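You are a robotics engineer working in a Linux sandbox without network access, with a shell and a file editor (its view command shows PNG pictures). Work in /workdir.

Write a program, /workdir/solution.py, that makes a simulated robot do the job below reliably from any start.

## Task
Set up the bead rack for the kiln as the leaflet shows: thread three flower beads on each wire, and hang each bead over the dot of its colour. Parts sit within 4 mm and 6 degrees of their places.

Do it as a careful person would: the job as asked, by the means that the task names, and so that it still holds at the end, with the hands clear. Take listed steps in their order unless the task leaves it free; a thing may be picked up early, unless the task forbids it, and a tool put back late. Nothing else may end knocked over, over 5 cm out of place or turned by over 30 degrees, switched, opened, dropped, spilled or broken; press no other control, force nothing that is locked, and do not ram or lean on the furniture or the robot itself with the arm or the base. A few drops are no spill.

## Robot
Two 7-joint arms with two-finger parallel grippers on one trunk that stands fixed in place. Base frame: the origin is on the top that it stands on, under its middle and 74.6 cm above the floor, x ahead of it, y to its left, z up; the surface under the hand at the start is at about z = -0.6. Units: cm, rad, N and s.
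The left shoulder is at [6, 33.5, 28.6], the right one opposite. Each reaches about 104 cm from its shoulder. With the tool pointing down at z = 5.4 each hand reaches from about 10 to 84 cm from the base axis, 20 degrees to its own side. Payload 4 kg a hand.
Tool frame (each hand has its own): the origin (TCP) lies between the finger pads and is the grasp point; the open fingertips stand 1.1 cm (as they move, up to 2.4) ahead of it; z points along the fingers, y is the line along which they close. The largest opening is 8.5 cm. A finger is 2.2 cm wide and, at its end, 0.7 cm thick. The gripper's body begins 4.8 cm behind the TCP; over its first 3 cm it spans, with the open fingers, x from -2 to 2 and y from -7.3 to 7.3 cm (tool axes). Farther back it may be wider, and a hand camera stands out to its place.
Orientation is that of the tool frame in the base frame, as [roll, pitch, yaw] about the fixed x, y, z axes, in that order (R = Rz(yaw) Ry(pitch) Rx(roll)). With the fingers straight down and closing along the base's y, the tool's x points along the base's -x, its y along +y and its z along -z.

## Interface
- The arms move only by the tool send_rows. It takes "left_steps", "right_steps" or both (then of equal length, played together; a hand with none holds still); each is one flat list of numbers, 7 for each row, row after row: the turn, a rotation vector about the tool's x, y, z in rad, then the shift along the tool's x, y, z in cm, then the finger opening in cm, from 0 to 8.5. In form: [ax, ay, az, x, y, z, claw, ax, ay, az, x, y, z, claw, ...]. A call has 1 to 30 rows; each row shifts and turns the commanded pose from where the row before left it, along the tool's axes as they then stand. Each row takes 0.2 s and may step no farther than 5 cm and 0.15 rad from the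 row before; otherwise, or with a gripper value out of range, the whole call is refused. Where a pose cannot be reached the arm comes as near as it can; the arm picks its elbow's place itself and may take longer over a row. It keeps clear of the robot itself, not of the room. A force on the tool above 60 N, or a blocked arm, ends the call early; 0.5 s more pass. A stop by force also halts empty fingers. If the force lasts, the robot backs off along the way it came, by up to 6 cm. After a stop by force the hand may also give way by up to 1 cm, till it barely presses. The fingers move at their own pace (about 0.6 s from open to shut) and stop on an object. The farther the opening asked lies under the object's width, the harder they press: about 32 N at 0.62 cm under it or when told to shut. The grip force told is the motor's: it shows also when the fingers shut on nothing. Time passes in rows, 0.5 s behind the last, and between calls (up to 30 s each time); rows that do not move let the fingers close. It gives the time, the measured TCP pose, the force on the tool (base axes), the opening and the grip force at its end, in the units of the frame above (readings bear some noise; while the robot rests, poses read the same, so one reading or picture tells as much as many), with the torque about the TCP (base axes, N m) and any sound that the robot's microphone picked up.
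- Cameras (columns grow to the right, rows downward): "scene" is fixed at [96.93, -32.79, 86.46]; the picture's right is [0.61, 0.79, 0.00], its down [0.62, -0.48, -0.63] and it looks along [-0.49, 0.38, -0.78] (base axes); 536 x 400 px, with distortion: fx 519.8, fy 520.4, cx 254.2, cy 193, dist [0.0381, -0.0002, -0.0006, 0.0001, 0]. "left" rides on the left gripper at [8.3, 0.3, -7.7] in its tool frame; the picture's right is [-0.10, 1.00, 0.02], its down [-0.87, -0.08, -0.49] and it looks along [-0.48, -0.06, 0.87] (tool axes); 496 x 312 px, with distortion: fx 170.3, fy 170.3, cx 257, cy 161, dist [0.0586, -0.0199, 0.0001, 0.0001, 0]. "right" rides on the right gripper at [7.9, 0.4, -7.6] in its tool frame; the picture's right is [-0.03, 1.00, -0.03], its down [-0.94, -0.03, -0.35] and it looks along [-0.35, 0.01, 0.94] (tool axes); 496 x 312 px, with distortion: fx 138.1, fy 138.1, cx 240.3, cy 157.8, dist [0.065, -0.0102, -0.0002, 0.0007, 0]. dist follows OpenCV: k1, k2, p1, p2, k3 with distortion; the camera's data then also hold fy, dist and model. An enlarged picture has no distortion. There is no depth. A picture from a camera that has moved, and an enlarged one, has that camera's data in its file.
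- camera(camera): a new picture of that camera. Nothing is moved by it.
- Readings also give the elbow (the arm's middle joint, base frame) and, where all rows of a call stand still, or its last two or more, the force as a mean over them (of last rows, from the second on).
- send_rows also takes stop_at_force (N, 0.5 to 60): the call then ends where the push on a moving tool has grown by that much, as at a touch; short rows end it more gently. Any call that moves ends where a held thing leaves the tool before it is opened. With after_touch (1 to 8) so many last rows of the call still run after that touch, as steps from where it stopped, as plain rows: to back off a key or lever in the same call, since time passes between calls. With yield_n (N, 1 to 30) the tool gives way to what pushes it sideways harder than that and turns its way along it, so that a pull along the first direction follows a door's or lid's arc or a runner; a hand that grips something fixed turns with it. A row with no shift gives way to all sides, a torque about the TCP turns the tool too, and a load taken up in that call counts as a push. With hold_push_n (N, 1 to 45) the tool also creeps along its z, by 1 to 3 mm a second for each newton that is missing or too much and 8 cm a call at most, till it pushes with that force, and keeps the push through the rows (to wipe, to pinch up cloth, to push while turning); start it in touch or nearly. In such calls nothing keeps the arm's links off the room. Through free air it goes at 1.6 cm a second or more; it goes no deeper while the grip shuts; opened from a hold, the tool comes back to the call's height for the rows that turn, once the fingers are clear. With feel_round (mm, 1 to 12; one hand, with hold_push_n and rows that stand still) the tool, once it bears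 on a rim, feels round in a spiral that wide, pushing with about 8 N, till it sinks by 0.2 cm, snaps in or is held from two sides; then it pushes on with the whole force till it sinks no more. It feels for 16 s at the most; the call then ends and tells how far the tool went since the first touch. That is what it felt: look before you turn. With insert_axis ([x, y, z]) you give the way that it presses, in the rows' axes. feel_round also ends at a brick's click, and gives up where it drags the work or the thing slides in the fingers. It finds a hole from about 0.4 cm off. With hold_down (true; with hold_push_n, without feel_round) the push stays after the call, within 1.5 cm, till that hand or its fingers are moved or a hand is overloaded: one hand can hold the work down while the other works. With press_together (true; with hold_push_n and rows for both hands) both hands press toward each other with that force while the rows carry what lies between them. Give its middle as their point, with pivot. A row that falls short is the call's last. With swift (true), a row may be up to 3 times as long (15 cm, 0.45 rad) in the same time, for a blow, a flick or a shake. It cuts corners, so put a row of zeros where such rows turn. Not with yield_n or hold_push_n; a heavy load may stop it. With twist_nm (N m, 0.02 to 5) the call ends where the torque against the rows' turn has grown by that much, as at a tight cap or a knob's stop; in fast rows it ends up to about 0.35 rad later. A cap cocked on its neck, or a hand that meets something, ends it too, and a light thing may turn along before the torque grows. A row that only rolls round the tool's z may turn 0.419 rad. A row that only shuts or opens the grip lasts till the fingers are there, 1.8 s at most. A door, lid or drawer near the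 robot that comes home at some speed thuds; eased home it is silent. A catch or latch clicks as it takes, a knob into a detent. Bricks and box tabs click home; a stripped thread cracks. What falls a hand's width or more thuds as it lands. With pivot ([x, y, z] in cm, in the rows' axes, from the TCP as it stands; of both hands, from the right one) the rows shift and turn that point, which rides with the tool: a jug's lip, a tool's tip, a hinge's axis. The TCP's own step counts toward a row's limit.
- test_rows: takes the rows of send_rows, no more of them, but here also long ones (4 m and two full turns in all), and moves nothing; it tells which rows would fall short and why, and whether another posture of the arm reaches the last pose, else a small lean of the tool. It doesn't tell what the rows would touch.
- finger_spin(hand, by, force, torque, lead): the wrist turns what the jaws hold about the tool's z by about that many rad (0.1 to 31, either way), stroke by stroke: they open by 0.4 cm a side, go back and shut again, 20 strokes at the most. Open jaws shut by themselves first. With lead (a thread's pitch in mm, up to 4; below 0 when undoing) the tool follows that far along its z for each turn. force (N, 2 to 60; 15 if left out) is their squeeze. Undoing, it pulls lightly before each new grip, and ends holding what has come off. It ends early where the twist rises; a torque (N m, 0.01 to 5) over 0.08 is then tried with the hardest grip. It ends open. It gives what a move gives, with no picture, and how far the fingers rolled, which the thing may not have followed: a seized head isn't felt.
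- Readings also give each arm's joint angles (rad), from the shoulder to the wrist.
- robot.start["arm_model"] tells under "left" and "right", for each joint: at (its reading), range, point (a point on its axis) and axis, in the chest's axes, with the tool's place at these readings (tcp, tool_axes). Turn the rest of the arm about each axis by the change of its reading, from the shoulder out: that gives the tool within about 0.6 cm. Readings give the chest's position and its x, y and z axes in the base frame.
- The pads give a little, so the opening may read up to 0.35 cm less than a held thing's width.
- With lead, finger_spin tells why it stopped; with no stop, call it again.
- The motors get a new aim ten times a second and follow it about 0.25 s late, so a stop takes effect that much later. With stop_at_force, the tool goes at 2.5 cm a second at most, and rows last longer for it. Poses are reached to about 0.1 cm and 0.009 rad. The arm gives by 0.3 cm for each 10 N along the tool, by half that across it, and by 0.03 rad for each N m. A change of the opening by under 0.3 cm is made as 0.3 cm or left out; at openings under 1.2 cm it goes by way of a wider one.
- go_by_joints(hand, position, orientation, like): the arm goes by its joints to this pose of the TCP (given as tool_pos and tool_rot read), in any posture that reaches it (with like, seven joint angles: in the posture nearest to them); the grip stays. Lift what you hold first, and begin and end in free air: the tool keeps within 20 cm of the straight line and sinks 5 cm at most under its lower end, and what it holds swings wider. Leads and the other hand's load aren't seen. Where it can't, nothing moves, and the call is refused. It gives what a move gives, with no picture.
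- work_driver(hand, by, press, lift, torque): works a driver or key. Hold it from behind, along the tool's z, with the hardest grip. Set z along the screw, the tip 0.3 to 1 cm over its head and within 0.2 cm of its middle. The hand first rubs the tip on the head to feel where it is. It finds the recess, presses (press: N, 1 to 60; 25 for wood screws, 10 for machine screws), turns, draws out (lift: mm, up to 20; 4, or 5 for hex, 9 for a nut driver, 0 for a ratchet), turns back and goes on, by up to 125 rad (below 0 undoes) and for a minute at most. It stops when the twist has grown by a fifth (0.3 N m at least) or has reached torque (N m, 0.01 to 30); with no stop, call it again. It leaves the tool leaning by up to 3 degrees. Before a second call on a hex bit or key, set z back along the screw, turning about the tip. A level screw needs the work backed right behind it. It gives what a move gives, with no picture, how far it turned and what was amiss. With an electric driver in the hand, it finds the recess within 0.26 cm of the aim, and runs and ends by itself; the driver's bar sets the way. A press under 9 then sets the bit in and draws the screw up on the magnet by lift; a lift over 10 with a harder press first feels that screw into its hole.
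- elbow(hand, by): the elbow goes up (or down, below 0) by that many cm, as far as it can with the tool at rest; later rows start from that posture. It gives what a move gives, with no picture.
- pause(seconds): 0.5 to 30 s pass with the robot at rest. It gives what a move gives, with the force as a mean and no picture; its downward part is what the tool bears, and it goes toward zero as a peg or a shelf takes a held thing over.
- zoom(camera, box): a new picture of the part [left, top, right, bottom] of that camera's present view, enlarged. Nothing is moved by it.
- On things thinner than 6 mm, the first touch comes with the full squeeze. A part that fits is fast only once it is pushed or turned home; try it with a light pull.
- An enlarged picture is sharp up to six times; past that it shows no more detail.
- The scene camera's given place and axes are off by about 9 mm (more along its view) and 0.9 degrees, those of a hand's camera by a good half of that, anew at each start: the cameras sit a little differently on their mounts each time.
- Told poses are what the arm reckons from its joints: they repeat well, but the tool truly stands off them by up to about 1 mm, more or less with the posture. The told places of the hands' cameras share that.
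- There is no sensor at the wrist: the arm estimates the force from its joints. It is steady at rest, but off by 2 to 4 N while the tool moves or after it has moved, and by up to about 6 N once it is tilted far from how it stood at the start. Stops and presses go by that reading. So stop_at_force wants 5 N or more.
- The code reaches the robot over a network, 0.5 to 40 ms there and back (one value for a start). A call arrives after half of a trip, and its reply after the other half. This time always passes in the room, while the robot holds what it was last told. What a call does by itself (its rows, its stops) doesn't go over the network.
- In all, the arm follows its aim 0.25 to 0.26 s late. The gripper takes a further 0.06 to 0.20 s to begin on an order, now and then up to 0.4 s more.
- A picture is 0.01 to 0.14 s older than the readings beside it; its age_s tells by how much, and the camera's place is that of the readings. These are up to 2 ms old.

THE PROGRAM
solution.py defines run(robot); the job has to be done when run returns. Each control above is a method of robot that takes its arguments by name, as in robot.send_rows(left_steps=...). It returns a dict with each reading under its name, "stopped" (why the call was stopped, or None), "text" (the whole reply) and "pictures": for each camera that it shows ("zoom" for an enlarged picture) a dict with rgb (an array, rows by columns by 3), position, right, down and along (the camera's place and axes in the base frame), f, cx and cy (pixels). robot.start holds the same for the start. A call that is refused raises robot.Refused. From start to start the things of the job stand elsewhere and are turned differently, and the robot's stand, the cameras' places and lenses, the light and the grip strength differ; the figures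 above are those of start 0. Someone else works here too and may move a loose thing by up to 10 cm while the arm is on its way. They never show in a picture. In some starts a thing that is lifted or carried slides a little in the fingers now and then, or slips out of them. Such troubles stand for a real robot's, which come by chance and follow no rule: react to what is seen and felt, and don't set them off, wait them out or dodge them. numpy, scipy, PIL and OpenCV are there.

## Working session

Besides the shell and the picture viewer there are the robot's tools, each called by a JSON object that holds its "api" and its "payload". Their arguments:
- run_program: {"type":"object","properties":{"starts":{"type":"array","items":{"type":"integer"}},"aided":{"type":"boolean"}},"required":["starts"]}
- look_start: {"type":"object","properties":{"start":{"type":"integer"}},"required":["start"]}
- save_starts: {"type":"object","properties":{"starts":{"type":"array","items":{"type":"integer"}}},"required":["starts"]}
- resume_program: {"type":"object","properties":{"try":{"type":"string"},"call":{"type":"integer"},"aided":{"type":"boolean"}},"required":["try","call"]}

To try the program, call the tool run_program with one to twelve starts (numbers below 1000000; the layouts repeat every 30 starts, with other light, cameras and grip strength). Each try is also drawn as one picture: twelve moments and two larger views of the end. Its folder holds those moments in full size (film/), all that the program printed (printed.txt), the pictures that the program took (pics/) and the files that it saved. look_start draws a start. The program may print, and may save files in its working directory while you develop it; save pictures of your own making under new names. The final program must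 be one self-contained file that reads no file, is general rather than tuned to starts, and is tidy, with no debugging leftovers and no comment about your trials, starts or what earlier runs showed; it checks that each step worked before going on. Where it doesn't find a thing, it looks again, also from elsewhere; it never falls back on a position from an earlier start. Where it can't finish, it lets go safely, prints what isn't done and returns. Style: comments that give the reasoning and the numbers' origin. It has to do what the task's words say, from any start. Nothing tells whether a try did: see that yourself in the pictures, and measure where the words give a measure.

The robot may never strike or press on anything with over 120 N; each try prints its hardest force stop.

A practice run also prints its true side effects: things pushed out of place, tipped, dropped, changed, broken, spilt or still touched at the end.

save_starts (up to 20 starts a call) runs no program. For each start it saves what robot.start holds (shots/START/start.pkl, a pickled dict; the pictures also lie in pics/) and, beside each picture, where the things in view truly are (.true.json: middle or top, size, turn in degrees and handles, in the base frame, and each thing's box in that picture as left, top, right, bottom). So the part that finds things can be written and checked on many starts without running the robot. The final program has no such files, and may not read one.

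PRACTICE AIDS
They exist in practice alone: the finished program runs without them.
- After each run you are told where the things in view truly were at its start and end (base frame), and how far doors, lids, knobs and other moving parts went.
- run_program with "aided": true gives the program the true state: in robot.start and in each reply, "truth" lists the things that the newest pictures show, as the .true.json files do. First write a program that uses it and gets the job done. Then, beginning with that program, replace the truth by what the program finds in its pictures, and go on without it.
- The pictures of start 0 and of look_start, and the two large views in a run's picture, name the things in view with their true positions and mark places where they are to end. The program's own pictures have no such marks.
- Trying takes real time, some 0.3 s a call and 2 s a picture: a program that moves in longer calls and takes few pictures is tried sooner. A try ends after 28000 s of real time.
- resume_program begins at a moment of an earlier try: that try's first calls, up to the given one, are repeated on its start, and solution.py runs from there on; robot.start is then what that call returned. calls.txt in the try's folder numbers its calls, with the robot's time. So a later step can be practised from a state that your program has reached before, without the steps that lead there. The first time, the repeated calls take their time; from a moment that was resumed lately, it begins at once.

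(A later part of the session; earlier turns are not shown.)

{"api": "run_program", "payload": {"starts": [120,124,129,140,145,152,165,157], "aided": true}}

```text
start 120: the program ran to its end; ended at 914 s after 855 calls; force stops 0; side effects: none; picture: runs/041_start120/film.png
truly, at the start (base frame, cm): notched end plate middle [45.5, -9.1, 3.5], turned -100.0 degrees; notched end plate middle [46.0, -13.0, 3.5], turned 82.0 degrees; bead wire middle [39.3, 32.9, 2.1], turned -88.0 degrees; flower bead middle [48.8, -19.4, 1.1], turned 166.0 degrees; flower bead middle [35.4, 32.9, 1.1], turned 95.0 degrees; flower bead middle [36.5, 28.8, 1.1], turned -71.0 degrees; bead wire middle [43.0, 33.0, 2.1], turned -88.0 degrees; flower bead middle [57.7, 50.5, 0.0], turned -157.0 degrees; flower bead middle [50.6, -33.5, 0.0], turned 95.0 degrees; flower bead middle [35.7, 17.3, 1.1], turned -165.0 degrees; bead wire middle [46.7, 33.2, 2.1], turned -88.0 degrees; flower bead middle [58.0, -16.7, 1.1], turned -149.0 degrees; flower bead middle [35.3, -34.2, 0.0], turned 39.0 degrees; flower bead middle [62.8, 5.4, 1.1], turned 177.0 degrees; bead rack foot middle [47.5, 8.2, 1.7], turned 92.0 degrees; bead rack board middle [49.8, 8.3, 1.1], turned 92.0 degrees
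truly, at the end (base frame, cm): notched end plate middle [47.3, 15.7, 5.0], turned -88.0 degrees; notched end plate middle [47.7, 0.8, 5.0], turned 92.0 degrees; bead wire middle [52.1, 8.4, 7.1], turned -88.0 degrees; flower bead middle [43.0, 3.7, 6.9], turned -179.0 degrees; flower bead middle [47.6, 4.0, 6.9], turned 2.0 degrees; flower bead middle [52.3, 4.0, 6.9], turned -178.0 degrees; bead wire middle [47.5, 8.3, 7.1], turned -88.0 degrees; flower bead middle [52.0, 12.7, 6.9], turned -178.0 degrees; flower bead middle [47.5, 8.3, 6.9], turned 2.0 degrees; flower bead middle [52.1, 8.4, 6.9], turned -178.0 degrees; bead wire middle [42.9, 8.0, 7.1], turned -88.0 degrees; flower bead middle [42.7, 12.3, 6.9], turned -179.0 degrees; flower bead middle [47.4, 12.5, 6.9], turned 2.0 degrees; flower bead middle [42.8, 7.9, 6.9], turned 2.0 degrees; brush pot middle [20.7, -48.1, 4.4], turned 8.0 degrees; glaze jar middle [25.1, 59.4, 4.3], turned 88.0 degrees
t259 row 0 hung off by 2.9
t409 row 0 leaned side -1 out -1 [0, 0]
t583 row 1 leaned side -1 out 1 [0, 14]
  pushed back 1.28 [0, 0]
t814 row 2 leaned side -1 out -1 [0, 14]
  pushed back 1.45 [0, 0]
[854 t=914] The rack is set up.
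real 1410 s cpu 40 s

start 124: the program ran to its end; ended at 1596 s after 1513 calls; force stops 0; side effects: none; picture: runs/041_start124/film.png
truly, at the start (base frame, cm): notched end plate middle [43.6, -14.3, 3.5], turned 72.0 degrees; notched end plate middle [45.1, -22.2, 3.5], turned -107.0 degrees; bead wire middle [41.8, 25.8, 2.1], turned -92.0 degrees; flower bead middle [36.7, -28.4, 1.1], turned 149.0 degrees; flower bead middle [35.4, 23.8, -0.1], turned -100.0 degrees; flower bead middle [47.0, -39.4, 1.1], turned -147.0 degrees; bead wire middle [45.6, 25.7, 2.1], turned -92.0 degrees; flower bead middle [63.5, 15.4, 1.1], turned -23.0 degrees; flower bead middle [49.2, -33.6, 1.1], turned -173.0 degrees; flower bead middle [63.7, 24.6, 1.1], turned -73.0 degrees; bead wire middle [49.5, 25.6, 2.1], turned -92.0 degrees; flower bead middle [60.9, -25.5, 1.1], turned -75.0 degrees; flower bead middle [61.2, 6.6, 1.1], turned 93.0 degrees; flower bead middle [61.8, -19.4, 1.1], turned 45.0 degrees; bead rack foot middle [48.6, -0.2, 1.6], turned 88.0 degrees; bead rack board middle [51.0, -0.3, 1.1], turned 88.0 degrees
truly, at the end (base frame, cm): notched end plate middle [48.8, 7.4, 5.1], turned 88.0 degrees; notched end plate middle [48.3, -7.9, 5.1], turned -92.0 degrees; bead wire middle [53.3, -0.3, 7.3], turned -92.0 degrees; flower bead middle [53.3, -0.3, 7.1], turned -2.0 degrees; flower bead middle [48.4, -4.7, 7.1], turned 178.0 degrees; flower bead middle [48.5, -0.1, 7.1], turned 178.0 degrees; bead wire middle [48.5, -0.2, 7.3], turned -92.0 degrees; flower bead middle [43.8, -0.1, 7.1], turned -2.0 degrees; flower bead middle [43.9, 4.3, 7.1], turned 176.0 degrees; flower bead middle [48.7, 4.2, 7.1], turned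 178.0 degrees; bead wire middle [43.8, 0.0, 7.3], turned 88.0 degrees; flower bead middle [53.1, -4.7, 7.1], turned -3.0 degrees; flower bead middle [43.6, -4.4, 7.1], turned 178.0 degrees; flower bead middle [53.4, 4.0, 7.1], turned 178.0 degrees; grog cup middle [22.1, -42.3, 3.8], turned -71.0 degrees
t266 row 0 hung off by -2.9
[336 t=302] Setback: a wire does not hang with its beads.
[488 t=478] Setback: a wire does not hang with its beads.
t672 row 0 leaned side 1 out -1 [14, 0]
  pushed back 1.44 [0, 0]
[714 t=733] Setback: a part slipped out of the left hand.
t910 row 1 leaned side 1 out 1 [12, 0]
  pushed back 1.24 [0, 0]
[883 t=928] Setback: the left hand finds no way to where it is needed.
[941 t=989] Setback: the left hand finds no way to where it is needed.
[1056 t=1112] Setback: a wire does not hang with its beads.
[1157 t=1218] Setback: a bead is missing.
t1480 row 2 leaned side -1 out -1 [0, 14]
  pushed back 1.52 [0, 0]
[1512 t=1596] The rack is set up.
real 2496 s cpu 102 s

start 129: the program ran to its end; ended at 1030 s after 963 calls; force stops 0; side effects: none; picture: runs/041_start129/film.png
truly, at the start (base frame, cm): notched end plate middle [45.5, -11.7, 3.2], turned -102.0 degrees; notched end plate middle [44.7, -20.7, 3.2], turned -72.0 degrees; bead wire middle [37.2, 29.3, 1.8], turned -86.0 degrees; flower bead middle [61.2, -7.9, 0.8], turned 9.0 degrees; flower bead middle [49.0, 43.2, 0.8], turned 71.0 degrees; flower bead middle [62.2, 0.2, 0.8], turned 100.0 degrees; bead wire middle [41.0, 29.6, 1.8], turned -86.0 degrees; flower bead middle [59.1, 32.6, 0.8], turned -136.0 degrees; flower bead middle [47.0, -40.5, -0.3], turned -94.0 degrees; flower bead middle [49.2, 27.8, 0.8], turned -168.0 degrees;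 bead wire middle [44.7, 29.9, 1.8], turned -86.0 degrees; flower bead middle [62.9, -32.4, 0.8], turned 90.0 degrees; flower bead middle [59.5, -43.1, -0.3], turned 78.0 degrees; flower bead middle [47.0, -31.5, 0.8], turned -9.0 degrees; bead rack foot middle [46.4, 4.6, 1.4], turned 94.0 degrees; bead rack board middle [48.8, 4.8, 0.8], turned 94.0 degrees
truly, at the end (base frame, cm): notched end plate middle [46.1, 11.9, 4.7], turned -86.0 degrees; notched end plate middle [47.1, -2.9, 4.7], turned -86.0 degrees; bead wire middle [51.3, 4.9, 6.9], turned -86.0 degrees; flower bead middle [42.4, -0.2, 6.7], turned -176.0 degrees; flower bead middle [47.0, 0.2, 6.7], turned 4.0 degrees; flower bead middle [41.7, 8.6, 6.7], turned 3.0 degrees; bead wire middle [46.7, 4.6, 6.9], turned 94.0 degrees; flower bead middle [51.1, 9.3, 6.7], turned -177.0 degrees; flower bead middle [46.7, 4.5, 6.7], turned -176.0 degrees; flower bead middle [46.4, 8.8, 6.7], turned -176.0 degrees; bead wire middle [42.0, 4.2, 6.9], turned -86.0 degrees; flower bead middle [51.7, 0.5, 6.7], turned 3.0 degrees; flower bead middle [51.4, 4.9, 6.7], turned 3.0 degrees; flower bead middle [42.0, 4.1, 6.7], turned 4.0 degrees; glaze jar middle [52.0, -52.7, 4.0], turned 168.0 degrees; glaze jar middle [65.9, -59.6, 4.0], turned -10.0 degrees
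t332 row 0 leaned side 1 out -1 [14, 0]
  pushed back 1.48 [0, 0]
t431 row 1 hung off by -2.9
[431 t=450] Setback: a wire does not hang with its beads.
t694 row 1 leaned side 1 out 1 [14, 0]
  pushed back 1.16 [0, 0]
t927 row 2 leaned side -1 out 1 [0, 14]
  pushed back 1.50 [0, 0]
[962 t=1030] The rack is set up.
real 1738 s cpu 56 s

start 140: the program ran to its end; ended at 1669 s after 1548 calls; force stops 0; side effects: none; picture: runs/041_start140/film.png
truly, at the start (base frame, cm): notched end plate middle [44.6, -17.1, 4.2], turned 88.0 degrees; notched end plate middle [42.7, -26.5, 4.2], turned -119.0 degrees; bead wire middle [41.7, 26.1, 2.7], turned -93.0 degrees; flower bead middle [59.3, 16.0, 1.6], turned -5.0 degrees; flower bead middle [61.7, -25.5, 1.6], turned 34.0 degrees; flower bead middle [58.9, -33.0, 1.6], turned -12.0 degrees; bead wire middle [45.6, 25.9, 2.7], turned -93.0 degrees; flower bead middle [59.6, -19.4, 1.6], turned 54.0 degrees; flower bead middle [67.3, 30.6, 1.6], turned -55.0 degrees; flower bead middle [65.0, 9.2, 1.6], turned -38.0 degrees; bead wire middle [49.6, 25.6, 2.7], turned -93.0 degrees; flower bead middle [36.4, -32.4, 1.6], turned 138.0 degrees; flower bead middle [53.8, 37.3, 1.6], turned -65.0 degrees; flower bead middle [60.7, -40.2, 1.6], turned 44.0 degrees; bead rack foot middle [48.0, -1.2, 2.2], turned 87.0 degrees; bead rack board middle [50.4, -1.3, 1.6], turned 87.0 degrees
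truly, at the end (base frame, cm): notched end plate middle [48.5, 6.8, 5.8], turned 87.0 degrees; notched end plate middle [47.6, -9.1, 5.8], turned -93.0 degrees; bead wire middle [53.1, -1.5, 8.1], turned -94.0 degrees; flower bead middle [43.0, -5.3, 7.9], turned -4.0 degrees; flower bead middle [43.2, -0.9, 7.9], turned 177.0 degrees; flower bead middle [43.5, 3.8, 7.9], turned 176.0 degrees; bead wire middle [48.2, -1.1, 8.1], turned -93.0 degrees; flower bead middle [53.4, 3.2, 7.9], turned -3.0 degrees; flower bead middle [48.1, -1.2, 7.9], turned 177.0 degrees; flower bead middle [53.1, -1.4, 7.9], turned 174.0 degrees; bead wire middle [43.2, -0.8, 8.1], turned -93.0 degrees; flower bead middle [52.8, -6.0, 7.9], turned -3.0 degrees; flower bead middle [48.4, 3.4, 7.9], turned -3.0 degrees; flower bead middle [47.9, -5.7, 7.9], turned -4.0 degrees; glaze jar middle [51.5, -61.1, 4.7], turned 35.0 degrees
t282 row 0 hung off by -2.9
[294 t=303] Setback: a wire does not hang with its beads.
[680 t=676] Setback: the bead or the wire has shifted in the fingers.
[701 t=700] Setback: the bead or the wire has shifted in the fingers.
[721 t=724] Setback: the bead or the wire has shifted in the fingers.
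[741 t=747] Setback: the bead or the wire has shifted in the fingers.
[761 t=771] Setback: the bead or the wire has shifted in the fingers.
[781 t=796] Setback: the bead or the wire has shifted in the fingers.
[801 t=820] Setback: the bead or the wire has shifted in the fingers.
t1028 row 0 leaned side 1 out 1 [14, 0]
  pushed back 1.50 [0, 0]
t1237 row 1 leaned side 1 out 1 [14, 0]
  pushed back 1.44 [0, 0]
[1178 t=1256] Setback: the left hand finds no way to where it is needed.
[1221 t=1300] Setback: the left hand finds no way to where it is needed.
[1262 t=1340] Setback: the left hand finds no way to where it is needed.
t1537 row 2 leaned side -1 out -1 [0, 14]
  pushed back 1.63 [0, 0]
[1547 t=1668] The rack is set up.
real 2825 s cpu 112 s

start 145: the program ran to its end; ended at 1308 s after 1264 calls; force stops 0; side effects: none; picture: runs/041_start145/film.png
truly, at the start (base frame, cm): notched end plate middle [43.8, -16.7, 3.6], turned 75.0 degrees; notched end plate middle [44.6, -26.6, 3.6], turned 107.0 degrees; bead wire middle [35.2, 25.0, 2.1], turned -85.0 degrees; flower bead middle [58.6, -28.4, 1.0], turned 26.0 degrees; flower bead middle [60.1, 6.8, 1.0], turned 43.0 degrees; flower bead middle [61.8, -7.4, 1.0], turned -32.0 degrees; bead wire middle [39.1, 25.3, 2.1], turned -85.0 degrees; flower bead middle [52.0, 23.2, 1.0], turned -102.0 degrees; flower bead middle [43.5, -36.0, 1.0], turned -104.0 degrees; flower bead middle [46.2, 31.9, 1.0], turned -142.0 degrees; bead wire middle [43.1, 25.6, 2.1], turned -85.0 degrees; flower bead middle [39.2, -42.6, 1.0], turned -34.0 degrees; flower bead middle [54.6, -35.0, 1.0], turned -163.0 degrees; flower bead middle [62.0, 14.1, 0.6], turned -172.0 degrees; glaze jar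 middle [60.4, -55.3, 4.1], turned 155.0 degrees; bead rack leaflet middle [15.3, 6.5, 12.4], turned 95.0 degrees
truly, at the end (base frame, cm): notched end plate middle [44.6, 6.9, 5.1], turned 95.0 degrees; notched end plate middle [45.9, -8.8, 5.1], turned 95.0 degrees; bead wire middle [50.2, -0.6, 7.4], turned -86.0 degrees; flower bead middle [40.6, -5.9, 7.2], turned 4.0 degrees; flower bead middle [40.3, -1.3, 7.2], turned -175.0 degrees; flower bead middle [39.9, 3.3, 7.2], turned -175.0 degrees; bead wire middle [45.2, -1.0, 7.4], turned 95.0 degrees; flower bead middle [45.6, -5.6, 7.2], turned -175.0 degrees; flower bead middle [50.5, -5.2, 7.2], turned 4.0 degrees; flower bead middle [44.9, 3.5, 7.2], turned -175.0 degrees; bead wire middle [40.3, -1.3, 7.4], turned -85.0 degrees; flower bead middle [45.2, -1.0, 7.2], turned 5.0 degrees; flower bead middle [50.2, -0.5, 7.2], turned -175.0 degrees; flower bead middle [49.8, 3.8, 7.2], turned 4.0 degrees; grog cup middle [34.4, 57.4, 3.6], turned 99.0 degrees; glaze jar middle [60.4, -55.3, 4.1], turned 155.0 degrees
t362 row 0 leaned side 1 out 1 [13, 0]
  pushed back 1.44 [0, 0]
t453 row 1 hung off by -2.9
[457 t=472] Setback: a wire does not hang with its beads.
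t978 row 1 leaned side 1 out 1 [14, 0]
  pushed back 1.49 [0, 0]
t1195 row 2 leaned side 1 out 1 [0, 0]
[1263 t=1308] The rack is set up.
real 2052 s cpu 72 s

start 152: the program ran to its end; ended at 2082 s after 2140 calls; force stops 0; side effects: none; picture: runs/041_start152/film.png
truly, at the start (base frame, cm): notched end plate middle [56.9, -18.9, 4.4], turned 117.0 degrees; notched end plate middle [62.3, -27.8, 4.4], turned -31.0 degrees; bead wire middle [19.7, 4.0, 2.9], turned -40.0 degrees; flower bead middle [74.1, -35.8, 1.8], turned -33.0 degrees; flower bead middle [75.4, -23.7, 1.8], turned -129.0 degrees; flower bead middle [56.3, 7.5, 1.3], turned 15.0 degrees; bead wire middle [22.3, 7.0, 2.9], turned -40.0 degrees; flower bead middle [28.7, 26.7, 1.8], turned -123.0 degrees; flower bead middle [80.4, -33.5, 0.6], turned 86.0 degrees; flower bead middle [57.7, 0.1, 1.8], turned 142.0 degrees; bead wire middle [24.8, 10.0, 2.9], turned -40.0 degrees; flower bead middle [33.7, 18.9, 1.8], turned -9.0 degrees; flower bead middle [35.5, 14.8, 1.8], turned -167.0 degrees; flower bead middle [78.0, -14.6, 1.8], turned 5.0 degrees; bead rack leaflet middle [18.2, -21.7, 13.2], turned 141.0 degrees; bead rack foot middle [45.4, -7.5, 2.4], turned 140.0 degrees
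truly, at the end (base frame, cm): notched end plate middle [39.4, -2.2, 6.0], turned 140.0 degrees; notched end plate middle [51.6, -12.7, 6.0], turned -40.0 degrees; bead wire middle [19.7, 4.0, 2.9], turned -40.0 degrees; flower bead middle [45.1, -13.8, 8.1], turned -130.0 degrees; flower bead middle [44.0, -6.2, 4.8], turned -132.0 degrees; flower bead middle [38.0, -7.7, 8.1], turned -130.0 degrees; bead wire middle [47.5, -9.1, 6.6], turned -40.0 degrees; flower bead middle [28.7, 26.7, 1.8], turned -123.0 degrees; flower bead middle [80.4, -33.5, 0.6], turned 86.0 degrees; flower bead middle [41.9, -4.4, 4.3], turned -143.0 degrees; bead wire middle [41.6, -10.9, 8.3], turned -40.0 degrees; flower bead middle [43.0, -5.4, 4.3], turned -121.0 degrees; flower bead middle [35.5, 14.8, 1.8], turned -167.0 degrees; flower bead middle [41.6, -10.9, 8.1], turned -130.0 degrees; grog cup middle [44.7, -42.0, 4.4], turned 134.0 degrees; bead rack leaflet middle [18.2, -21.7, 13.2], turned 141.0 degrees
t386 row 0 leaned side -1 out 1 [0, 14]
  pushed back 1.44 [0, 0]
t537 row 1 hung off by -2.9
[645 t=700] Setback: the beads do not come to rest over their dots.
[811 t=860] Setback: the beads do not come to rest over their dots.
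[974 t=1012] Setback: the beads do not come to rest over their dots.
[1139 t=1170] Setback: the beads do not come to rest over their dots.
[1302 t=1317] Setback: the beads do not come to rest over their dots.
[1471 t=1469] Setback: the beads do not come to rest over their dots.
[1637 t=1618] Setback: the beads do not come to rest over their dots.
[1801 t=1764] Setback: the beads do not come to rest over their dots.
[1966 t=1925] Setback: the beads do not come to rest over their dots.
[2130 t=2072] Setback: the beads do not come to rest over their dots.
[2139 t=2082] Not done: the middle wire, the far wire, the last check of the near wire, the last check of the middle wire, the last check of the far wire
real 2117 s cpu 69 s

start 165: the program ran to its end; ended at 1068 s after 981 calls; force stops 0; side effects: none; picture: runs/041_start165/film.png
truly, at the start (base frame, cm): notched end plate middle [53.7, -21.4, 3.6], turned -37.0 degrees; notched end plate middle [57.6, -29.5, 3.6], turned -51.0 degrees; bead wire middle [24.4, 5.2, 2.2], turned -51.0 degrees; flower bead middle [50.1, 7.0, 1.1], turned 77.0 degrees; flower bead middle [67.8, -33.9, 1.1], turned 46.0 degrees; flower bead middle [28.8, 12.6, 1.1], turned -1.0 degrees; bead wire middle [27.3, 7.5, 2.2], turned -51.0 degrees; flower bead middle [23.4, 0.5, 1.1], turned 36.0 degrees; flower bead middle [77.1, -18.2, 0.0], turned 143.0 degrees; flower bead middle [45.9, 18.6, 0.0], turned -3.0 degrees; bead wire middle [30.2, 9.9, 2.2], turned -51.0 degrees; flower bead middle [82.0, -35.5, 0.0], turned -177.0 degrees; flower bead middle [53.1, 2.8, 1.1], turned -103.0 degrees; flower bead middle [72.3, -23.1, 1.1], turned -151.0 degrees; bead rack leaflet middle [31.2, -31.9, 12.6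], turned 134.0 degrees; bead rack foot middle [45.9, -9.7, 1.7], turned 129.0 degrees
truly, at the end (base frame, cm): notched end plate middle [41.4, -3.8, 5.0], turned -52.0 degrees; notched end plate middle [50.5, -15.6, 5.0], turned -52.0 degrees; bead wire middle [24.5, 5.3, 2.2], turned -51.0 degrees; flower bead middle [41.7, 14.7, 1.1], turned -105.0 degrees; flower bead middle [57.7, -5.0, 1.8], turned 39.0 degrees; flower bead middle [43.1, 13.1, 1.9], turned -27.0 degrees; bead wire middle [56.6, -3.6, 1.6], turned -56.0 degrees; flower bead middle [23.5, 0.6, 1.1], turned 36.0 degrees; flower bead middle [40.0, -9.7, 7.0], turned -142.0 degrees; flower bead middle [56.2, -2.9, 1.8], turned -143.0 degrees; bead wire middle [42.5, -12.8, 7.2], turned -52.0 degrees; flower bead middle [56.8, -4.0, 1.8], turned 38.0 degrees; flower bead middle [45.3, -16.4, 7.0], turned 38.0 degrees; flower bead middle [42.5, -12.8, 7.0], turned -142.0 degrees; bead rack leaflet middle [31.2, -31.9, 12.6], turned 134.0 degrees; grog cup middle [38.7, -67.8, 3.9], turned 134.0 degrees
[246 t=247] Setback: a bead is not where it was.
t407 row 0 leaned side 1 out -1 [0, 0]
t524 row 1 hung off by -2.9
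[525 t=546] Setback: a wire does not hang with its beads.
[858 t=918] Setback: a wire does not hang with its beads.
[962 t=1038] Setback: the left hand finds no way to where it is needed.
[962 t=1038] Setback: the left hand finds no way to where it is needed.
[962 t=1038] Setback: the left hand finds no way to where it is needed.
[962 t=1038] Setback: the left hand finds no way to where it is needed.
[962 t=1038] Setback: the left hand finds no way to where it is needed.
[962 t=1038] Setback: the left hand finds no way to where it is needed.
[962 t=1038] Setback: the left hand finds no way to where it is needed.
[962 t=1038] Setback: the left hand finds no way to where it is needed.
[980 t=1068] Not done: the middle wire, the far wire, the last check of the near wire, the last check of the middle wire, the last check of the far wire
real 1648 s cpu 104 s

start 157: the program ran to its end; ended at 1015 s after 916 calls; force stops 0; side effects: none; picture: runs/041_start157/film.png
truly, at the start (base frame, cm): notched end plate middle [25.0, -9.9, 3.6], turned 86.0 degrees; notched end plate middle [22.3, -15.8, 3.6], turned -93.0 degrees; bead wire middle [54.6, 23.3, 2.1], turned -136.0 degrees; flower bead middle [10.5, -15.5, 1.0], turned -2.0 degrees; flower bead middle [72.8, 5.4, 0.6], turned 17.0 degrees; flower bead middle [50.8, -16.3, 0.5], turned 76.0 degrees; bead wire middle [57.3, 20.5, 2.1], turned -136.0 degrees; flower bead middle [52.3, 30.6, -0.2], turned 58.0 degrees; flower bead middle [9.1, -19.7, 1.0], turned -19.0 degrees; flower bead middle [51.3, -9.5, 1.0], turned -12.0 degrees; bead wire middle [60.1, 17.7, 2.1], turned -136.0 degrees; flower bead middle [36.2, 10.8, 1.0], turned 130.0 degrees; flower bead middle [19.9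, -29.2, 1.0], turned -175.0 degrees; flower bead middle [25.9, -31.8, 1.0], turned -118.0 degrees; bead rack foot middle [41.0, -0.6, 1.6], turned 44.0 degrees; bead rack board middle [42.7, -2.3, 1.0], turned 44.0 degrees
truly, at the end (base frame, cm): notched end plate middle [46.6, 5.0, 5.1], turned 44.0 degrees; notched end plate middle [35.4, -5.9, 5.1], turned -136.0 degrees; bead wire middle [44.3, -3.9, 7.3], turned 44.0 degrees; flower bead middle [44.2, 2.7, 7.1], turned -47.0 degrees; flower bead middle [37.6, 2.9, 7.1], turned -46.0 degrees; flower bead middle [40.9, -0.6, 7.1], turned -46.0 degrees; bead wire middle [40.9, -0.5, 7.3], turned 44.0 degrees; flower bead middle [37.6, -3.7, 7.1], turned -46.0 degrees; flower bead middle [41.1, -7.0, 7.1], turned 133.0 degrees; flower bead middle [34.4, -0.2, 7.1], turned -46.0 degrees; bead wire middle [37.6, 2.9, 7.3], turned 44.0 degrees; flower bead middle [40.9, 6.1, 7.1], turned -46.0 degrees; flower bead middle [44.4, -3.9, 7.1], turned 134.0 degrees; flower bead middle [47.6, -0.7, 7.1], turned -46.0 degrees; grog cup middle [43.1, 55.6, 3.7], turned 136.0 degrees; bead rack leaflet middle [24.1, 25.3, 12.4], turned 37.0 degrees
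t349 row 0 hung off by 2.9
t468 row 0 leaned side 1 out -1 [0, 0]
t710 row 1 leaned side -1 out 1 [0, 0]
t924 row 2 leaned side 1 out -1 [13, 0]
  pushed back 1.33 [0, 0]
[915 t=1015] The rack is set up.
real 1580 s cpu 50 s
```

```bash
cd /workdir && python3 dev/show.py 140 590 722 | cut -c1-170 | grep -v check_plate | grep -v confirm_foot | grep -v "fit Plate" | grep -v ">look$" | grep -v "inspect>look" | tail -95
```

```text
041_start140 rack (array([47.93, -1.11,  0.95]), np.float64(1.51), np.float64(0.996))
      fit Bead yellow [36.23 18.76  1.35] -> [35.77 17.16  1.62] ax [ 0.99 -0.09  0.1 ] m0.36 [590, 593]
595 569.6 l search>sweeps>look>go>follow n10 [ 34.43 -10.4   20.47] o1.40 F[-3.  0. -1.]
      fit Bead yellow [34.99  2.43  1.35] -> [34.43  0.83 -0.65] ax [ 0.56 -0.31  0.77] m0.42 [601, 606]
      fit Bead yellow [34.43  0.83 -0.65] -> [34.28  0.55 -0.79] ax [ 0.61 -0.1   0.78] m0.38 [601, 606, 609]
      fit Bead yellow [30.96  2.04  1.35] -> [30.53  2.17  0.56] ax [-0.97 -0.08  0.23] m0.43 [612, 615]
      fit Bead yellow [30.53  2.17  0.56] -> [30.8   2.18 -0.49] ax [-0.96 -0.1  -0.26] m0.24 [612, 615, 618]
      fit Bead yellow [33.4  -1.11  1.35] -> [34.19  0.24 -0.05] ax [0.82 0.16 0.54] m0.31 [623, 626]
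628 603.9 l search>sweeps>look>go>park>follow n13 [43.97 40.11 32.34] o1.40 F[-0. -1. -2.]
630 607.3 r search>sweeps>look>go>follow n13 [31.89  4.54 20.22] o4.13 F[ 3. -0. -2.]
      fit Bead yellow [43.92  1.01  1.35] -> [42.91  2.41  3.35] ax [-0.2  -0.97  0.12] m0.48 [636, 639]
      fit Bead yellow [42.91  2.41  3.35] -> [43.    2.58  3.99] ax [ 0.01 -1.    0.  ] m0.67 [636, 639, 642]
644 625.9 l make_handy>take_bead>take>approach>go>follow n9 [59.2  16.12  6.93] o3.67 F[-0.  2. -1.]
      fit Bead pink [59.24 16.11  1.65] -> [59.26 16.06  1.65] ax [0. 0. 1.] m1.00 [645]
646 627.5 l make_handy>take_bead>take>settle>follow n1 [59.34 16.05  5.98] o3.67 F[ 1.  2. -2.]
647 629.2 l make_handy>take_bead>take>feel n5 [59.2  16.11  3.36] o3.67 F[-1.  1.  1.]
648 630.3 l make_handy>take_bead>take>grip n1 [59.21 16.1   3.46] o2.89 F[-1. -0. -1.]
650 634.1 l make_handy>set_down>go>follow n14 [ 53.81 -18.44   5.18] o2.89 F[ 1.  1. -2.]
651 636.0 l make_handy>set_down>feel n6 [ 53.84 -18.31   3.65] o2.89 F[-1.  0.  0.]
652 636.9 l make_handy>set_down>release>grip n1 [ 53.84 -18.32   3.66] o4.13 F[-1.  0.  0.]
653 638.4 l make_handy>set_down>release>move_by>follow n1 [ 53.83 -18.31   7.11] o4.13 F[-1. -0. -2.]
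      fit Bead pink [ 53.89 -18.35   1.84] -> [ 53.89 -18.38   1.7 ] ax [ 0.   -0.03  1.  ] m0.99 [656, 659]
      fit Bead pink [ 53.89 -18.38   1.65] -> [ 53.9  -18.38   1.65] ax [0. 0. 1.] m0.99 [656, 659]
661 650.5 l take_wire>take>approach>go>follow n12 [42.78 -5.2  12.6 ] o1.51 F[0. 0. 0.]
      fit Wire steel [42.61 -8.93  8.51] -> [42.52 -8.71  8.43] ax [-0.05 -0.94  0.35] m0.79 [662]
663 651.3 l take_wire>take>settle>follow n1 [42.68 -5.11 11.4 ] o1.51 F[-1.  0.  1.]
664 652.9 l take_wire>take>feel n5 [42.77 -4.98  8.87] o1.51 F[-0.  0. -1.]
665 654.0 l take_wire>take>grip n1 [42.79 -5.    8.99] o0.35 F[-3. -0. -1.]
667 658.7 l offer_wire>go>follow n6 [47.52  1.34 16.53] o0.35 F[-1. -1. -3.]
668 660.5 l offer_wire>go>follow
669 662.6 l offer_wire>go>follow n8 [60.12 18.32 18.54] o0.35 F[-2.  0. -1.]
670 664.6 l offer_wire>go>follow
671 665.7 l offer_wire>go>follow n3 [60.13 18.12 12.42] o0.35 F[-3.  0.  9.]
673 668.4 r take_bead>take>approach>go>follow n10 [ 58.8  -32.92   6.93] o3.73 F[2. 1. 0.]
      fit Bead blue [ 58.85 -32.91   1.65] -> [ 58.82 -32.92   1.65] ax [0. 0. 1.] m1.00 [674]
675 669.2 r take_bead>take>settle>follow n1 [ 58.82 -32.95   6.02] o3.73 F[ 2.  3. -0.]
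676 670.9 r take_bead>take>feel n6 [ 58.81 -32.87   3.45] o3.73 F[1. 2. 1.]
677 672.0 r take_bead>take>grip n1 [ 58.81 -32.87   3.47] o2.75 F[1. 2. 1.]
679 675.9 r thread>go>follow n16 [58.7   7.15 27.84] o2.75 F[-1.  1.  2.]
      fit Tip steel [59.71 14.94 14.35] -> [59.68 14.72 13.69] ax [-0.08 -0.64  0.77] m0.50 [680]
      fit Tip steel [59.71 14.94 14.35] -> [59.9  16.44 11.76] ax [-0.06 -0.52  0.85] m0.63 [680]
      fit Bead blue [58.77  8.06 26.26] -> [58.79  8.07 26.27] ax [-0.06 -0.5   0.87] m0.99 [680]
  *** Setback: the bead or the wire has shifted in the fingers.
682 680.0 r recover>set_down>go>follow n16 [ 60.05 -15.86   5.22] o2.75 F[ 1.  1. -1.]
683 681.9 r recover>set_down>feel n6 [ 60.01 -15.77   3.61] o2.75 F[1. 0. 0.]
684 682.9 r recover>set_down>release>grip n1 [ 60.07 -15.79   3.58] o3.92 F[ 1. -1. -1.]
685 683.7 r recover>set_down>release>move_by>follow n1 [ 60.06 -15.73   7.16] o3.92 F[ 1.  1. -3.]
      fit Bead blue [ 60.   -15.82   1.79] -> [ 60.08 -15.83   1.55] ax [-0.    0.06  1.  ] m0.99 [688, 691]
      fit Bead blue [ 60.08 -15.83   1.65] -> [ 60.07 -15.8    1.65] ax [0. 0. 1.] m0.98 [688, 691]
693 691.7 r take_bead>take>approach>go>follow n6 [ 60.05 -15.72   6.93] o3.65 F[ 0.  2. -1.]
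      fit Bead blue [ 60.07 -15.8    1.65] -> [ 60.05 -15.81   1.65] ax [0. 0. 1.] m1.00 [694]
695 692.5 r take_bead>take>settle>follow n1 [ 60.06 -15.94   5.97] o3.65 F[ 1.  1. -0.]
696 693.3 r take_bead>take>settle>follow n1 [ 60.06 -15.76   6.04] o3.65 F[ 1.  1. -1.]
697 695.0 r take_bead>take>feel n6 [ 60.01 -15.83   3.48] o3.65 F[-0. -0. -1.]
698 696.2 r take_bead>take>grip n1 [ 60.02 -15.83   3.51] o2.75 F[ 0. -0. -0.]
700 700.0 r thread>go>follow n16 [58.64  7.16 27.95] o2.75 F[-0. -0.  1.]
      fit Tip steel [59.75 14.98 14.28] -> [59.72 14.75 13.62] ax [-0.08 -0.62  0.78] m0.51 [701]
      fit Tip steel [59.75 14.98 14.28] -> [59.97 16.67 11.86] ax [-0.07 -0.54  0.84] m0.63 [701]
      fit Bead blue [58.8   8.08 26.34] -> [58.82  8.06 26.33] ax [-0.06 -0.5   0.87] m1.00 [701]
  *** Setback: the bead or the wire has shifted in the fingers.
703 704.2 r recover>set_down>go>follow n16 [ 60.07 -15.71   5.08] o2.75 F[ 2. -0. -2.]
704 705.7 r recover>set_down>feel n5 [ 59.94 -15.9    3.65] o2.75 F[ 1.  0. -1.]
705 706.6 r recover>set_down>release>grip n1 [ 59.94 -15.89   3.66] o3.92 F[ 1.  1. -0.]
706 707.4 r recover>set_down>release>move_by>follow n1 [ 59.91 -15.89   7.17] o3.92 F[ 2.  2. -1.]
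      fit Bead blue [ 59.96 -15.86   1.79] -> [ 59.88 -15.76   1.5 ] ax [ 0.09 -0.02  1.  ] m0.97 [709, 712]
      fit Bead blue [ 59.88 -15.76   1.65] -> [ 59.96 -15.77   1.65] ax [0. 0. 1.] m0.97 [709, 712]
714 715.6 r take_bead>take>approach>go>follow n6 [ 59.99 -15.72   6.98] o3.59 F[ 2.  1. -1.]
      fit Bead blue [ 59.96 -15.77   1.65] -> [ 59.99 -15.81   1.65] ax [0. 0. 1.] m1.00 [715]
716 716.4 r take_bead>take>settle>follow n1 [ 59.96 -15.82   6.02] o3.59 F[ 2.  1. -1.]
717 718.2 r take_bead>take>feel n6 [ 59.96 -15.84   3.46] o3.59 F[0. 2. 0.]
718 719.3 r take_bead>take>grip n1 [ 59.95 -15.85   3.46] o2.89 F[0. 2. 0.]
720 723.5 r thread>go>follow n18 [58.68  7.32 27.73] o2.89 F[1. 2. 2.]
      fit Tip steel [59.78 15.03 14.26] -> [59.72 14.57 13.95] ax [-0.08 -0.64  0.76] m0.51 [721]
      fit Tip steel [59.78 15.03 14.26] -> [59.98 16.51 11.66] ax [-0.07 -0.52  0.85] m0.66 [721]
      fit Bead blue [58.85  8.22 26.17] -> [58.82  8.24 26.18] ax [-0.06 -0.5   0.86] m0.99 [721]
  *** Setback: the bead or the wire has shifted in the fingers.
```

```bash
cd /workdir && python3 dev/show.py 152 480 560 | cut -c1-170 | grep -v check_plate | grep -v confirm_foot | grep -v "fit Plate" | grep -v ">look$" | tail -70
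```

```text
      fit ThreadedBead blue [46.53 -8.29  8.15] -> [43.29 -5.38  8.15] ax [ 0.76 -0.65  0.  ] m0.52 [498]
      fit ThreadedBead pink [46.53 -8.29  8.15] -> [42.51 -4.76  8.15] ax [ 0.76 -0.65  0.  ] m0.96 [498]
      fit ThreadedBead yellow [46.53 -8.29  8.15] -> [44.37 -6.39  8.15] ax [ 0.76 -0.65  0.  ] m0.82 [498]
500 554.7 l _space>space_row>slide>go>follow n6 [47.9  -9.45 12.63] o1.00 F[-1. -0. -0.]
501 556.2 l _space>space_row>slide>feel n5 [47.98 -9.6  10.25] o1.00 F[-1.  0. -0.]
502 557.1 l _space>space_row>slide>grip n1 [47.99 -9.6  10.24] o0.00 F[-1.  0. -0.]
503 558.2 l _space>space_row>slide>grip n1 [47.99 -9.6  10.24] o1.00 F[-1.  0. -0.]
504 559.0 l _space>space_row>slide>move_by>follow n1 [48.   -9.53 13.76] o1.00 F[-1.  0. -1.]
506 560.7 l _space>space_row>measure_row>look>go>follow n6 [43.92 -2.67 27.65] o1.00 F[ 0.  1. -1.]
      fit Wire steel [45.4  -7.48  8.36] -> [46.49 -8.41  8.36] ax [ 0.77 -0.64  0.  ] m0.64 [507]
      fit ThreadedBead blue [46.49 -8.41  8.15] -> [43.31 -5.9   8.15] ax [ 0.77 -0.64  0.  ] m0.56 [507]
      fit ThreadedBead pink [46.49 -8.41  8.15] -> [42.28 -5.05  8.15] ax [ 0.77 -0.64  0.  ] m0.95 [507]
      fit ThreadedBead yellow [46.49 -8.41  8.15] -> [44.2  -6.59  8.15] ax [ 0.77 -0.64  0.  ] m0.81 [507]
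509 562.6 l _space>space_row>slide>go>follow n6 [47.86 -9.6  12.54] o1.00 F[0. 0. 1.]
510 563.4 l _space>space_row>slide>settle>follow n1 [47.83 -9.6  12.77] o1.00 F[ 0.  0. -0.]
511 565.1 l _space>space_row>slide>feel n6 [47.9  -9.53 10.16] o1.00 F[-1.  1.  2.]
512 566.0 l _space>space_row>slide>grip n1 [47.9  -9.52 10.15] o0.00 F[-1.  1.  2.]
513 567.1 l _space>space_row>slide>grip n1 [47.9  -9.52 10.14] o1.00 F[-1.  1.  2.]
514 568.6 l _space>space_row>slide>move_by>follow n1 [47.9  -9.53 13.56] o1.00 F[-1.  0.  0.]
516 570.4 l _space>space_row>measure_row>look>go>follow n6 [40.46 -6.24 27.71] o1.00 F[-2. -0.  0.]
      fit Wire steel [45.4  -7.48  8.36] -> [46.51 -8.31  8.36] ax [ 0.76 -0.65  0.  ] m0.66 [517]
      fit ThreadedBead blue [46.51 -8.31  8.15] -> [43.55 -5.67  8.15] ax [ 0.76 -0.65  0.  ] m0.59 [517]
      fit ThreadedBead pink [46.51 -8.31  8.15] -> [42.48 -4.76  8.15] ax [ 0.76 -0.65  0.  ] m0.95 [517]
      fit ThreadedBead yellow [46.51 -8.31  8.15] -> [44.33 -6.39  8.15] ax [ 0.76 -0.65  0.  ] m0.80 [517]
519 573.0 l _space>space_row>slide>go>follow n6 [47.92 -9.59 12.77] o1.00 F[-1.  1.  1.]
520 574.8 l _space>space_row>slide>feel n6 [47.92 -9.53 10.14] o1.00 F[-1.  1.  2.]
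521 575.7 l _space>space_row>slide>grip n1 [47.92 -9.51 10.23] o0.00 F[-1.  1.  0.]
522 576.6 l _space>space_row>slide>grip n1 [47.92 -9.51 10.23] o1.00 F[-1.  1.  1.]
523 578.1 l _space>space_row>slide>move_by>follow n1 [47.94 -9.57 13.6 ] o1.00 F[ 0. -0.  1.]
525 579.9 l _space>space_row>measure_row>look>go>follow n6 [43.85 -2.62 27.72] o1.00 F[ 0.  1. -1.]
      fit Wire steel [45.4  -7.48  8.36] -> [46.47 -8.38  8.36] ax [ 0.77 -0.64  0.  ] m0.62 [526]
      fit ThreadedBead blue [46.47 -8.38  8.15] -> [43.39 -5.91  8.15] ax [ 0.77 -0.64  0.  ] m0.57 [526]
      fit ThreadedBead pink [46.47 -8.38  8.15] -> [42.28 -5.01  8.15] ax [ 0.77 -0.64  0.  ] m0.95 [526]
      fit ThreadedBead yellow [46.47 -8.38  8.15] -> [44.19 -6.56  8.15] ax [ 0.77 -0.64  0.  ] m0.82 [526]
528 582.5 l _space>space_row>slide>go>follow n6 [47.85 -9.56 12.72] o1.00 F[ 0.  1. -1.]
529 584.2 l _space>space_row>slide>feel n6 [47.91 -9.59 10.19] o1.00 F[-0.  1.  0.]
530 585.1 l _space>space_row>slide>grip n1 [47.9  -9.59 10.17] o0.00 F[-0.  1.  0.]
531 586.3 l _space>space_row>slide>grip n1 [47.93 -9.6  10.26] o1.00 F[-0.  1. -0.]
532 587.0 l _space>space_row>slide>move_by>follow n1 [47.88 -9.6  13.72] o1.00 F[ 1.  1. -1.]
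534 588.8 l _space>space_row>measure_row>look>go>follow n6 [43.92 -2.67 27.67] o1.00 F[0. 0. 1.]
      fit Wire steel [45.4  -7.48  8.36] -> [46.45 -8.39  8.36] ax [ 0.77 -0.64  0.  ] m0.63 [535]
      fit ThreadedBead blue [46.45 -8.39  8.15] -> [43.35 -5.93  8.15] ax [ 0.77 -0.64  0.  ] m0.59 [535]
      fit ThreadedBead pink [46.45 -8.39  8.15] -> [42.32 -4.98  8.15] ax [ 0.77 -0.64  0.  ] m0.96 [535]
      fit ThreadedBead yellow [46.45 -8.39  8.15] -> [44.18 -6.6   8.15] ax [ 0.77 -0.64  0.  ] m0.81 [535]
537 590.8 l _space>space_row>slide>go>follow n6 [47.86 -9.65 12.68] o1.00 F[-0. -0. -1.]
538 592.3 l _space>space_row>slide>feel n5 [47.85 -9.54 10.18] o1.00 F[1. 1. 0.]
539 593.2 l _space>space_row>slide>grip n1 [47.86 -9.53 10.18] o0.00 F[1. 1. 0.]
540 594.4 l _space>space_row>slide>grip n1 [47.87 -9.53 10.17] o1.00 F[1. 1. 0.]
541 595.8 l _space>space_row>slide>move_by>follow n1 [47.93 -9.54 13.63] o1.00 F[-0.  0.  0.]
543 597.6 l _space>space_row>measure_row>look>go>follow n6 [40.44 -6.27 27.69] o1.00 F[ 1. -0. -1.]
      fit Wire steel [45.4  -7.48  8.36] -> [46.56 -8.32  8.36] ax [ 0.76 -0.65  0.  ] m0.67 [544]
      fit ThreadedBead blue [46.56 -8.32  8.15] -> [43.28 -5.38  8.15] ax [ 0.76 -0.65  0.  ] m0.52 [544]
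      fit ThreadedBead pink [46.56 -8.32  8.15] -> [42.49 -4.75  8.15] ax [ 0.76 -0.65  0.  ] m0.96 [544]
      fit ThreadedBead yellow [46.56 -8.32  8.15] -> [44.27 -6.5   8.15] ax [ 0.76 -0.65  0.  ] m0.85 [544]
546 600.3 l _space>space_row>slide>go>follow n6 [47.92 -9.59 12.73] o1.00 F[-1. -0.  1.]
547 602.0 l _space>space_row>slide>feel n6 [47.87 -9.56 10.18] o1.00 F[-0. -1.  2.]
548 602.9 l _space>space_row>slide>grip n1 [47.86 -9.56 10.18] o0.00 F[-0. -1.  2.]
549 603.8 l _space>space_row>slide>grip n1 [47.86 -9.56 10.17] o1.00 F[-0. -1.  3.]
550 605.3 l _space>space_row>slide>move_by>follow n1 [47.93 -9.51 13.59] o1.00 F[-1. -2. -2.]
552 607.1 l _space>space_row>measure_row>look>go>follow n6 [40.38 -6.24 27.71] o1.00 F[ 0.  1. -1.]
      fit Wire steel [45.4  -7.48  8.36] -> [46.6  -8.28  8.36] ax [ 0.76 -0.65  0.  ] m0.65 [553]
      fit ThreadedBead blue [46.6  -8.28  8.15] -> [43.58 -5.58  8.15] ax [ 0.76 -0.65  0.  ] m0.59 [553]
      fit ThreadedBead pink [46.6  -8.28  8.15] -> [42.52 -4.68  8.15] ax [ 0.76 -0.65  0.  ] m0.94 [553]
      fit ThreadedBead yellow [46.6  -8.28  8.15] -> [44.38 -6.32  8.15] ax [ 0.76 -0.65  0.  ] m0.81 [553]
555 609.8 l _space>space_row>slide>go>follow n6 [48.04 -9.52 12.79] o1.00 F[-0.  0. -1.]
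556 610.5 l _space>space_row>slide>settle>follow n1 [48.03 -9.41 12.67] o1.00 F[-1. -0. -1.]
557 612.0 l _space>space_row>slide>feel n5 [47.94 -9.46 10.18] o1.00 F[0. 2. 0.]
558 612.9 l _space>space_row>slide>grip n1 [47.94 -9.46 10.19] o0.00 F[0. 2. 0.]
559 613.8 l _space>space_row>slide>grip n1 [47.94 -9.46 10.18] o1.00 F[0. 2. 0.]
560 615.3 l _space>space_row>slide>move_by>follow n1 [47.85 -9.47 13.56] o1.00 F[ 2.  0. -2.]
```

```bash
cd /workdir && python3 dev/show.py 165 820 980 | cut -c1-170 | grep -v check_plate | grep -v confirm_foot | grep -v "fit Plate" | grep -v ">look$" | grep -v "inspect>look" | grep -v ThreadedBead | tail -75
```

```text
899 957.2 l make_handy>set_down>feel n5 [ 64.21 -21.59   3.17] o2.69 F[ 2. -1. -0.]
900 958.1 l make_handy>set_down>release>grip n1 [ 64.21 -21.58   3.16] o3.93 F[ 2. -1.  0.]
901 959.0 l make_handy>set_down>release>move_by>follow n1 [ 64.18 -21.59   6.65] o3.93 F[ 3. -2. -1.]
      fit Bead yellow [ 64.33 -22.36   1.39] -> [ 64.31 -22.39   1.2 ] ax [-0.    0.07  1.  ] m1.00 [904, 907]
      fit Bead yellow [ 64.31 -22.39   1.14] -> [ 64.29 -22.38   1.14] ax [0. 0. 1.] m1.00 [904, 907]
909 966.0 l take_wire>take>approach>go>follow n11 [43.58 -6.45 11.5 ] o1.51 F[ 0. -0.  0.]
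      fit Wire steel [44.66 -7.77  5.44] -> [44.58 -7.7   5.48] ax [ 0.58 -0.72 -0.37] m0.85 [910]
911 966.8 l take_wire>take>settle>follow n1 [43.59 -6.43 10.59] o1.51 F[ 1. -1.  1.]
912 968.5 l take_wire>take>feel n6 [43.48 -6.41  8.01] o1.51 F[ 1. -0.  1.]
913 969.6 l take_wire>take>grip n1 [43.48 -6.42  8.04] o0.36 F[ 1. -0.  1.]
915 976.2 l offer_wire>go>follow n19 [36.73 -2.76 20.99] o0.36 F[ 1.  0. -1.]
916 980.7 l offer_wire>go>follow
917 983.8 l offer_wire>go>follow n12 [44.15 12.21 11.34] o0.36 F[ 1. -0.  2.]
919 987.2 r take_bead>take>approach>go>follow n12 [ 61.51 -10.21   6.46] o3.57 F[-1.  0.  2.]
      fit Bead pink [ 61.62 -10.25   1.14] -> [ 61.66 -10.2    1.14] ax [0. 0. 1.] m1.00 [920]
921 988.0 r take_bead>take>settle>follow n1 [ 61.69 -10.27   5.5 ] o3.57 F[ 1.  0. -1.]
922 989.7 r take_bead>take>feel n5 [ 61.65 -10.19   3.01] o3.53 F[-0.  0.  0.]
923 990.8 r take_bead>take>grip n1 [ 61.66 -10.2    3.02] o2.60 F[-1.  1.  1.]
925 994.0 r thread>go>follow n13 [47.29  2.66 25.44] o2.60 F[-0. -2.  0.]
      fit Tip steel [45.03  9.57 12.71] -> [44.97  9.73 12.46] ax [ 0.16 -0.47  0.87] m1.00 [926]
      fit Tip steel [45.03  9.57 12.71] -> [44.97  9.74 12.45] ax [ 0.16 -0.47  0.87] m1.00 [926]
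      fit Bead pink [46.99  3.53 23.81] -> [46.94  3.55 23.83] ax [ 0.16 -0.47  0.87] m0.91 [926]
927 995.1 r thread>settle>follow n1 [47.05  3.83 23.48] o2.60 F[ 0.  1. -2.]
928 998.8 r thread>feel n15 [46.07  6.49 18.5 ] o2.60 F[-1. -0.  0.]
929 999.7 r thread>grip n1 [46.07  6.48 18.5 ] o3.76 F[-1. -0.  0.]
930 1001.3 r thread>move_by>follow n2 [47.36  2.88 25.43] o3.76 F[-1.  0. -1.]
      fit Bead pink [44.91  9.93 12.05] -> [44.75  9.89 12.28] ax [ 0.15 -0.45  0.88] m0.99 [931]
933 1004.9 r take_bead>take>approach>go>follow n10 [ 62.89 -16.48   6.67] o3.49 F[-0.  1.  1.]
      fit Bead blue [ 63.   -16.31   1.14] -> [ 62.99 -16.29   1.14] ax [0. 0. 1.] m0.99 [934]
935 1006.5 r take_bead>take>settle>follow n1 [ 63.05 -16.35   5.47] o3.49 F[-1. -1.  1.]
936 1008.0 r take_bead>take>feel n5 [ 62.99 -16.27   3.06] o3.49 F[ 2. -1. -1.]
937 1008.9 r take_bead>take>grip n1 [ 62.99 -16.27   3.06] o2.69 F[ 1. -1. -1.]
939 1011.8 r thread>go>follow n11 [47.22  2.47 25.61] o2.69 F[-0. -1. -1.]
      fit Tip steel [45.03  9.56 12.7 ] -> [44.97  9.73 12.44] ax [ 0.16 -0.47  0.87] m0.99 [940]
      fit Tip steel [45.03  9.56 12.7 ] -> [44.97  9.74 12.42] ax [ 0.16 -0.47  0.87] m0.99 [940]
      fit Bead blue [46.92  3.38 23.95] -> [46.86  3.36 23.95] ax [ 0.16 -0.48  0.86] m0.98 [940]
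941 1012.7 r thread>settle>follow n1 [47.07  3.76 23.36] o2.69 F[1. 0. 1.]
942 1013.4 r thread>settle>follow n1 [46.95  3.79 23.48] o2.69 F[-0. -0. -0.]
943 1017.0 r thread>feel n15 [46.    6.48 18.52] o2.69 F[-1. -1. -1.]
944 1018.1 r thread>grip n1 [46.    6.48 18.51] o3.93 F[-1. -1. -1.]
945 1019.0 r thread>move_by>follow n2 [47.29  2.65 25.49] o3.93 F[ 0. -2. -1.]
      fit Bead blue [45.11  9.3  13.17] -> [45.11  9.23 13.23] ax [ 0.16 -0.46  0.88] m0.98 [946]
948 1022.0 r take_bead>take>approach>go>follow n11 [ 64.43 -22.19   6.45] o3.53 F[-2. -0. -2.]
      fit Bead yellow [ 64.29 -22.38   1.14] -> [ 64.34 -22.38   1.14] ax [0. 0. 1.] m1.00 [949]
950 1022.8 r take_bead>take>settle>follow n1 [ 64.32 -22.42   5.47] o3.53 F[-1. -1.  0.]
951 1024.3 r take_bead>take>feel n5 [ 64.4  -22.38   3.07] o3.53 F[ 0. -1. -1.]
952 1025.2 r take_bead>take>grip n1 [ 64.38 -22.38   3.07] o2.56 F[-0.  1. -0.]
954 1028.2 r thread>go>follow n12 [47.52  2.58 25.62] o2.56 F[-1. -0.  1.]
      fit Tip steel [45.03  9.57 12.69] -> [44.97  9.75 12.44] ax [ 0.16 -0.47  0.87] m1.00 [955]
      fit Tip steel [45.03  9.57 12.69] -> [44.97  9.75 12.44] ax [ 0.16 -0.47  0.87] m1.00 [955]
      fit Bead yellow [47.17  3.48 23.95] -> [47.16  3.51 23.97] ax [ 0.16 -0.47  0.87] m1.00 [955]
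956 1029.1 r thread>settle>follow n1 [46.98  3.82 23.42] o2.56 F[-2. -2. -1.]
957 1032.6 r thread>feel n15 [46.17  6.49 18.43] o2.56 F[ 2.  1. -2.]
958 1033.5 r thread>grip n1 [46.16  6.48 18.42] o3.72 F[ 1.  0. -2.]
959 1035.2 r thread>move_by>follow n2 [47.38  2.73 25.33] o3.72 F[ 0. -0. -1.]
      fit Bead yellow [45.34  8.67 14.27] -> [45.26  8.58 14.3 ] ax [ 0.14 -0.41  0.9 ] m0.94 [960]
962 1038.3 r _hang>hang_wire>go>park>follow n12 [ 43.96 -39.99  31.95] o3.72 F[ 1. -1. -1.]
  *** Setback: the left hand finds no way to where it is needed.
  *** Setback: the left hand finds no way to where it is needed.
  *** Setback: the left hand finds no way to where it is needed.
  *** Setback: the left hand finds no way to where it is needed.
  *** Setback: the left hand finds no way to where it is needed.
  *** Setback: the left hand finds no way to where it is needed.
  *** Setback: the left hand finds no way to where it is needed.
  *** Setback: the left hand finds no way to where it is needed.
964 1046.0 l withdraw>set_down>go>follow n10 [37.85 -4.09 20.92] o0.36 F[ 1. -1. -1.]
965 1050.1 l withdraw>set_down>go>follow
966 1053.7 l withdraw>set_down>go>follow n14 [54.88 -1.79  5.37] o0.36 F[-1. -0. -1.]
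967 1055.4 l withdraw>set_down>feel n6 [54.84 -1.58  3.84] o0.36 F[ 1. -1.  1.]
968 1056.5 l withdraw>set_down>release>grip n1 [54.86 -1.61  3.89] o1.60 F[ 1. -1.  1.]
969 1057.2 l withdraw>set_down>release>move_by>follow n1 [54.82 -1.56  7.46] o1.60 F[ 1. -1. -0.]
      fit Wire steel [56.41 -3.54  2.08] -> [56.77 -3.35 -0.48] ax [ 0.57 -0.79 -0.22] m0.49 [972, 975]
      fit Wire steel [56.77 -3.35 -0.48] -> [56.54 -3.62  1.61] ax [ 0.55 -0.83  0.01] m0.64 [972, 975, 978]
980 1067.7 l withdraw>park>follow n16 [43.93 39.88 32.05] o1.60 F[ 0. -1.  0.]
  *** Not done: the middle wire, the far wire, the last check of the near wire, the last check of the middle wire, the last check of the far wire
```

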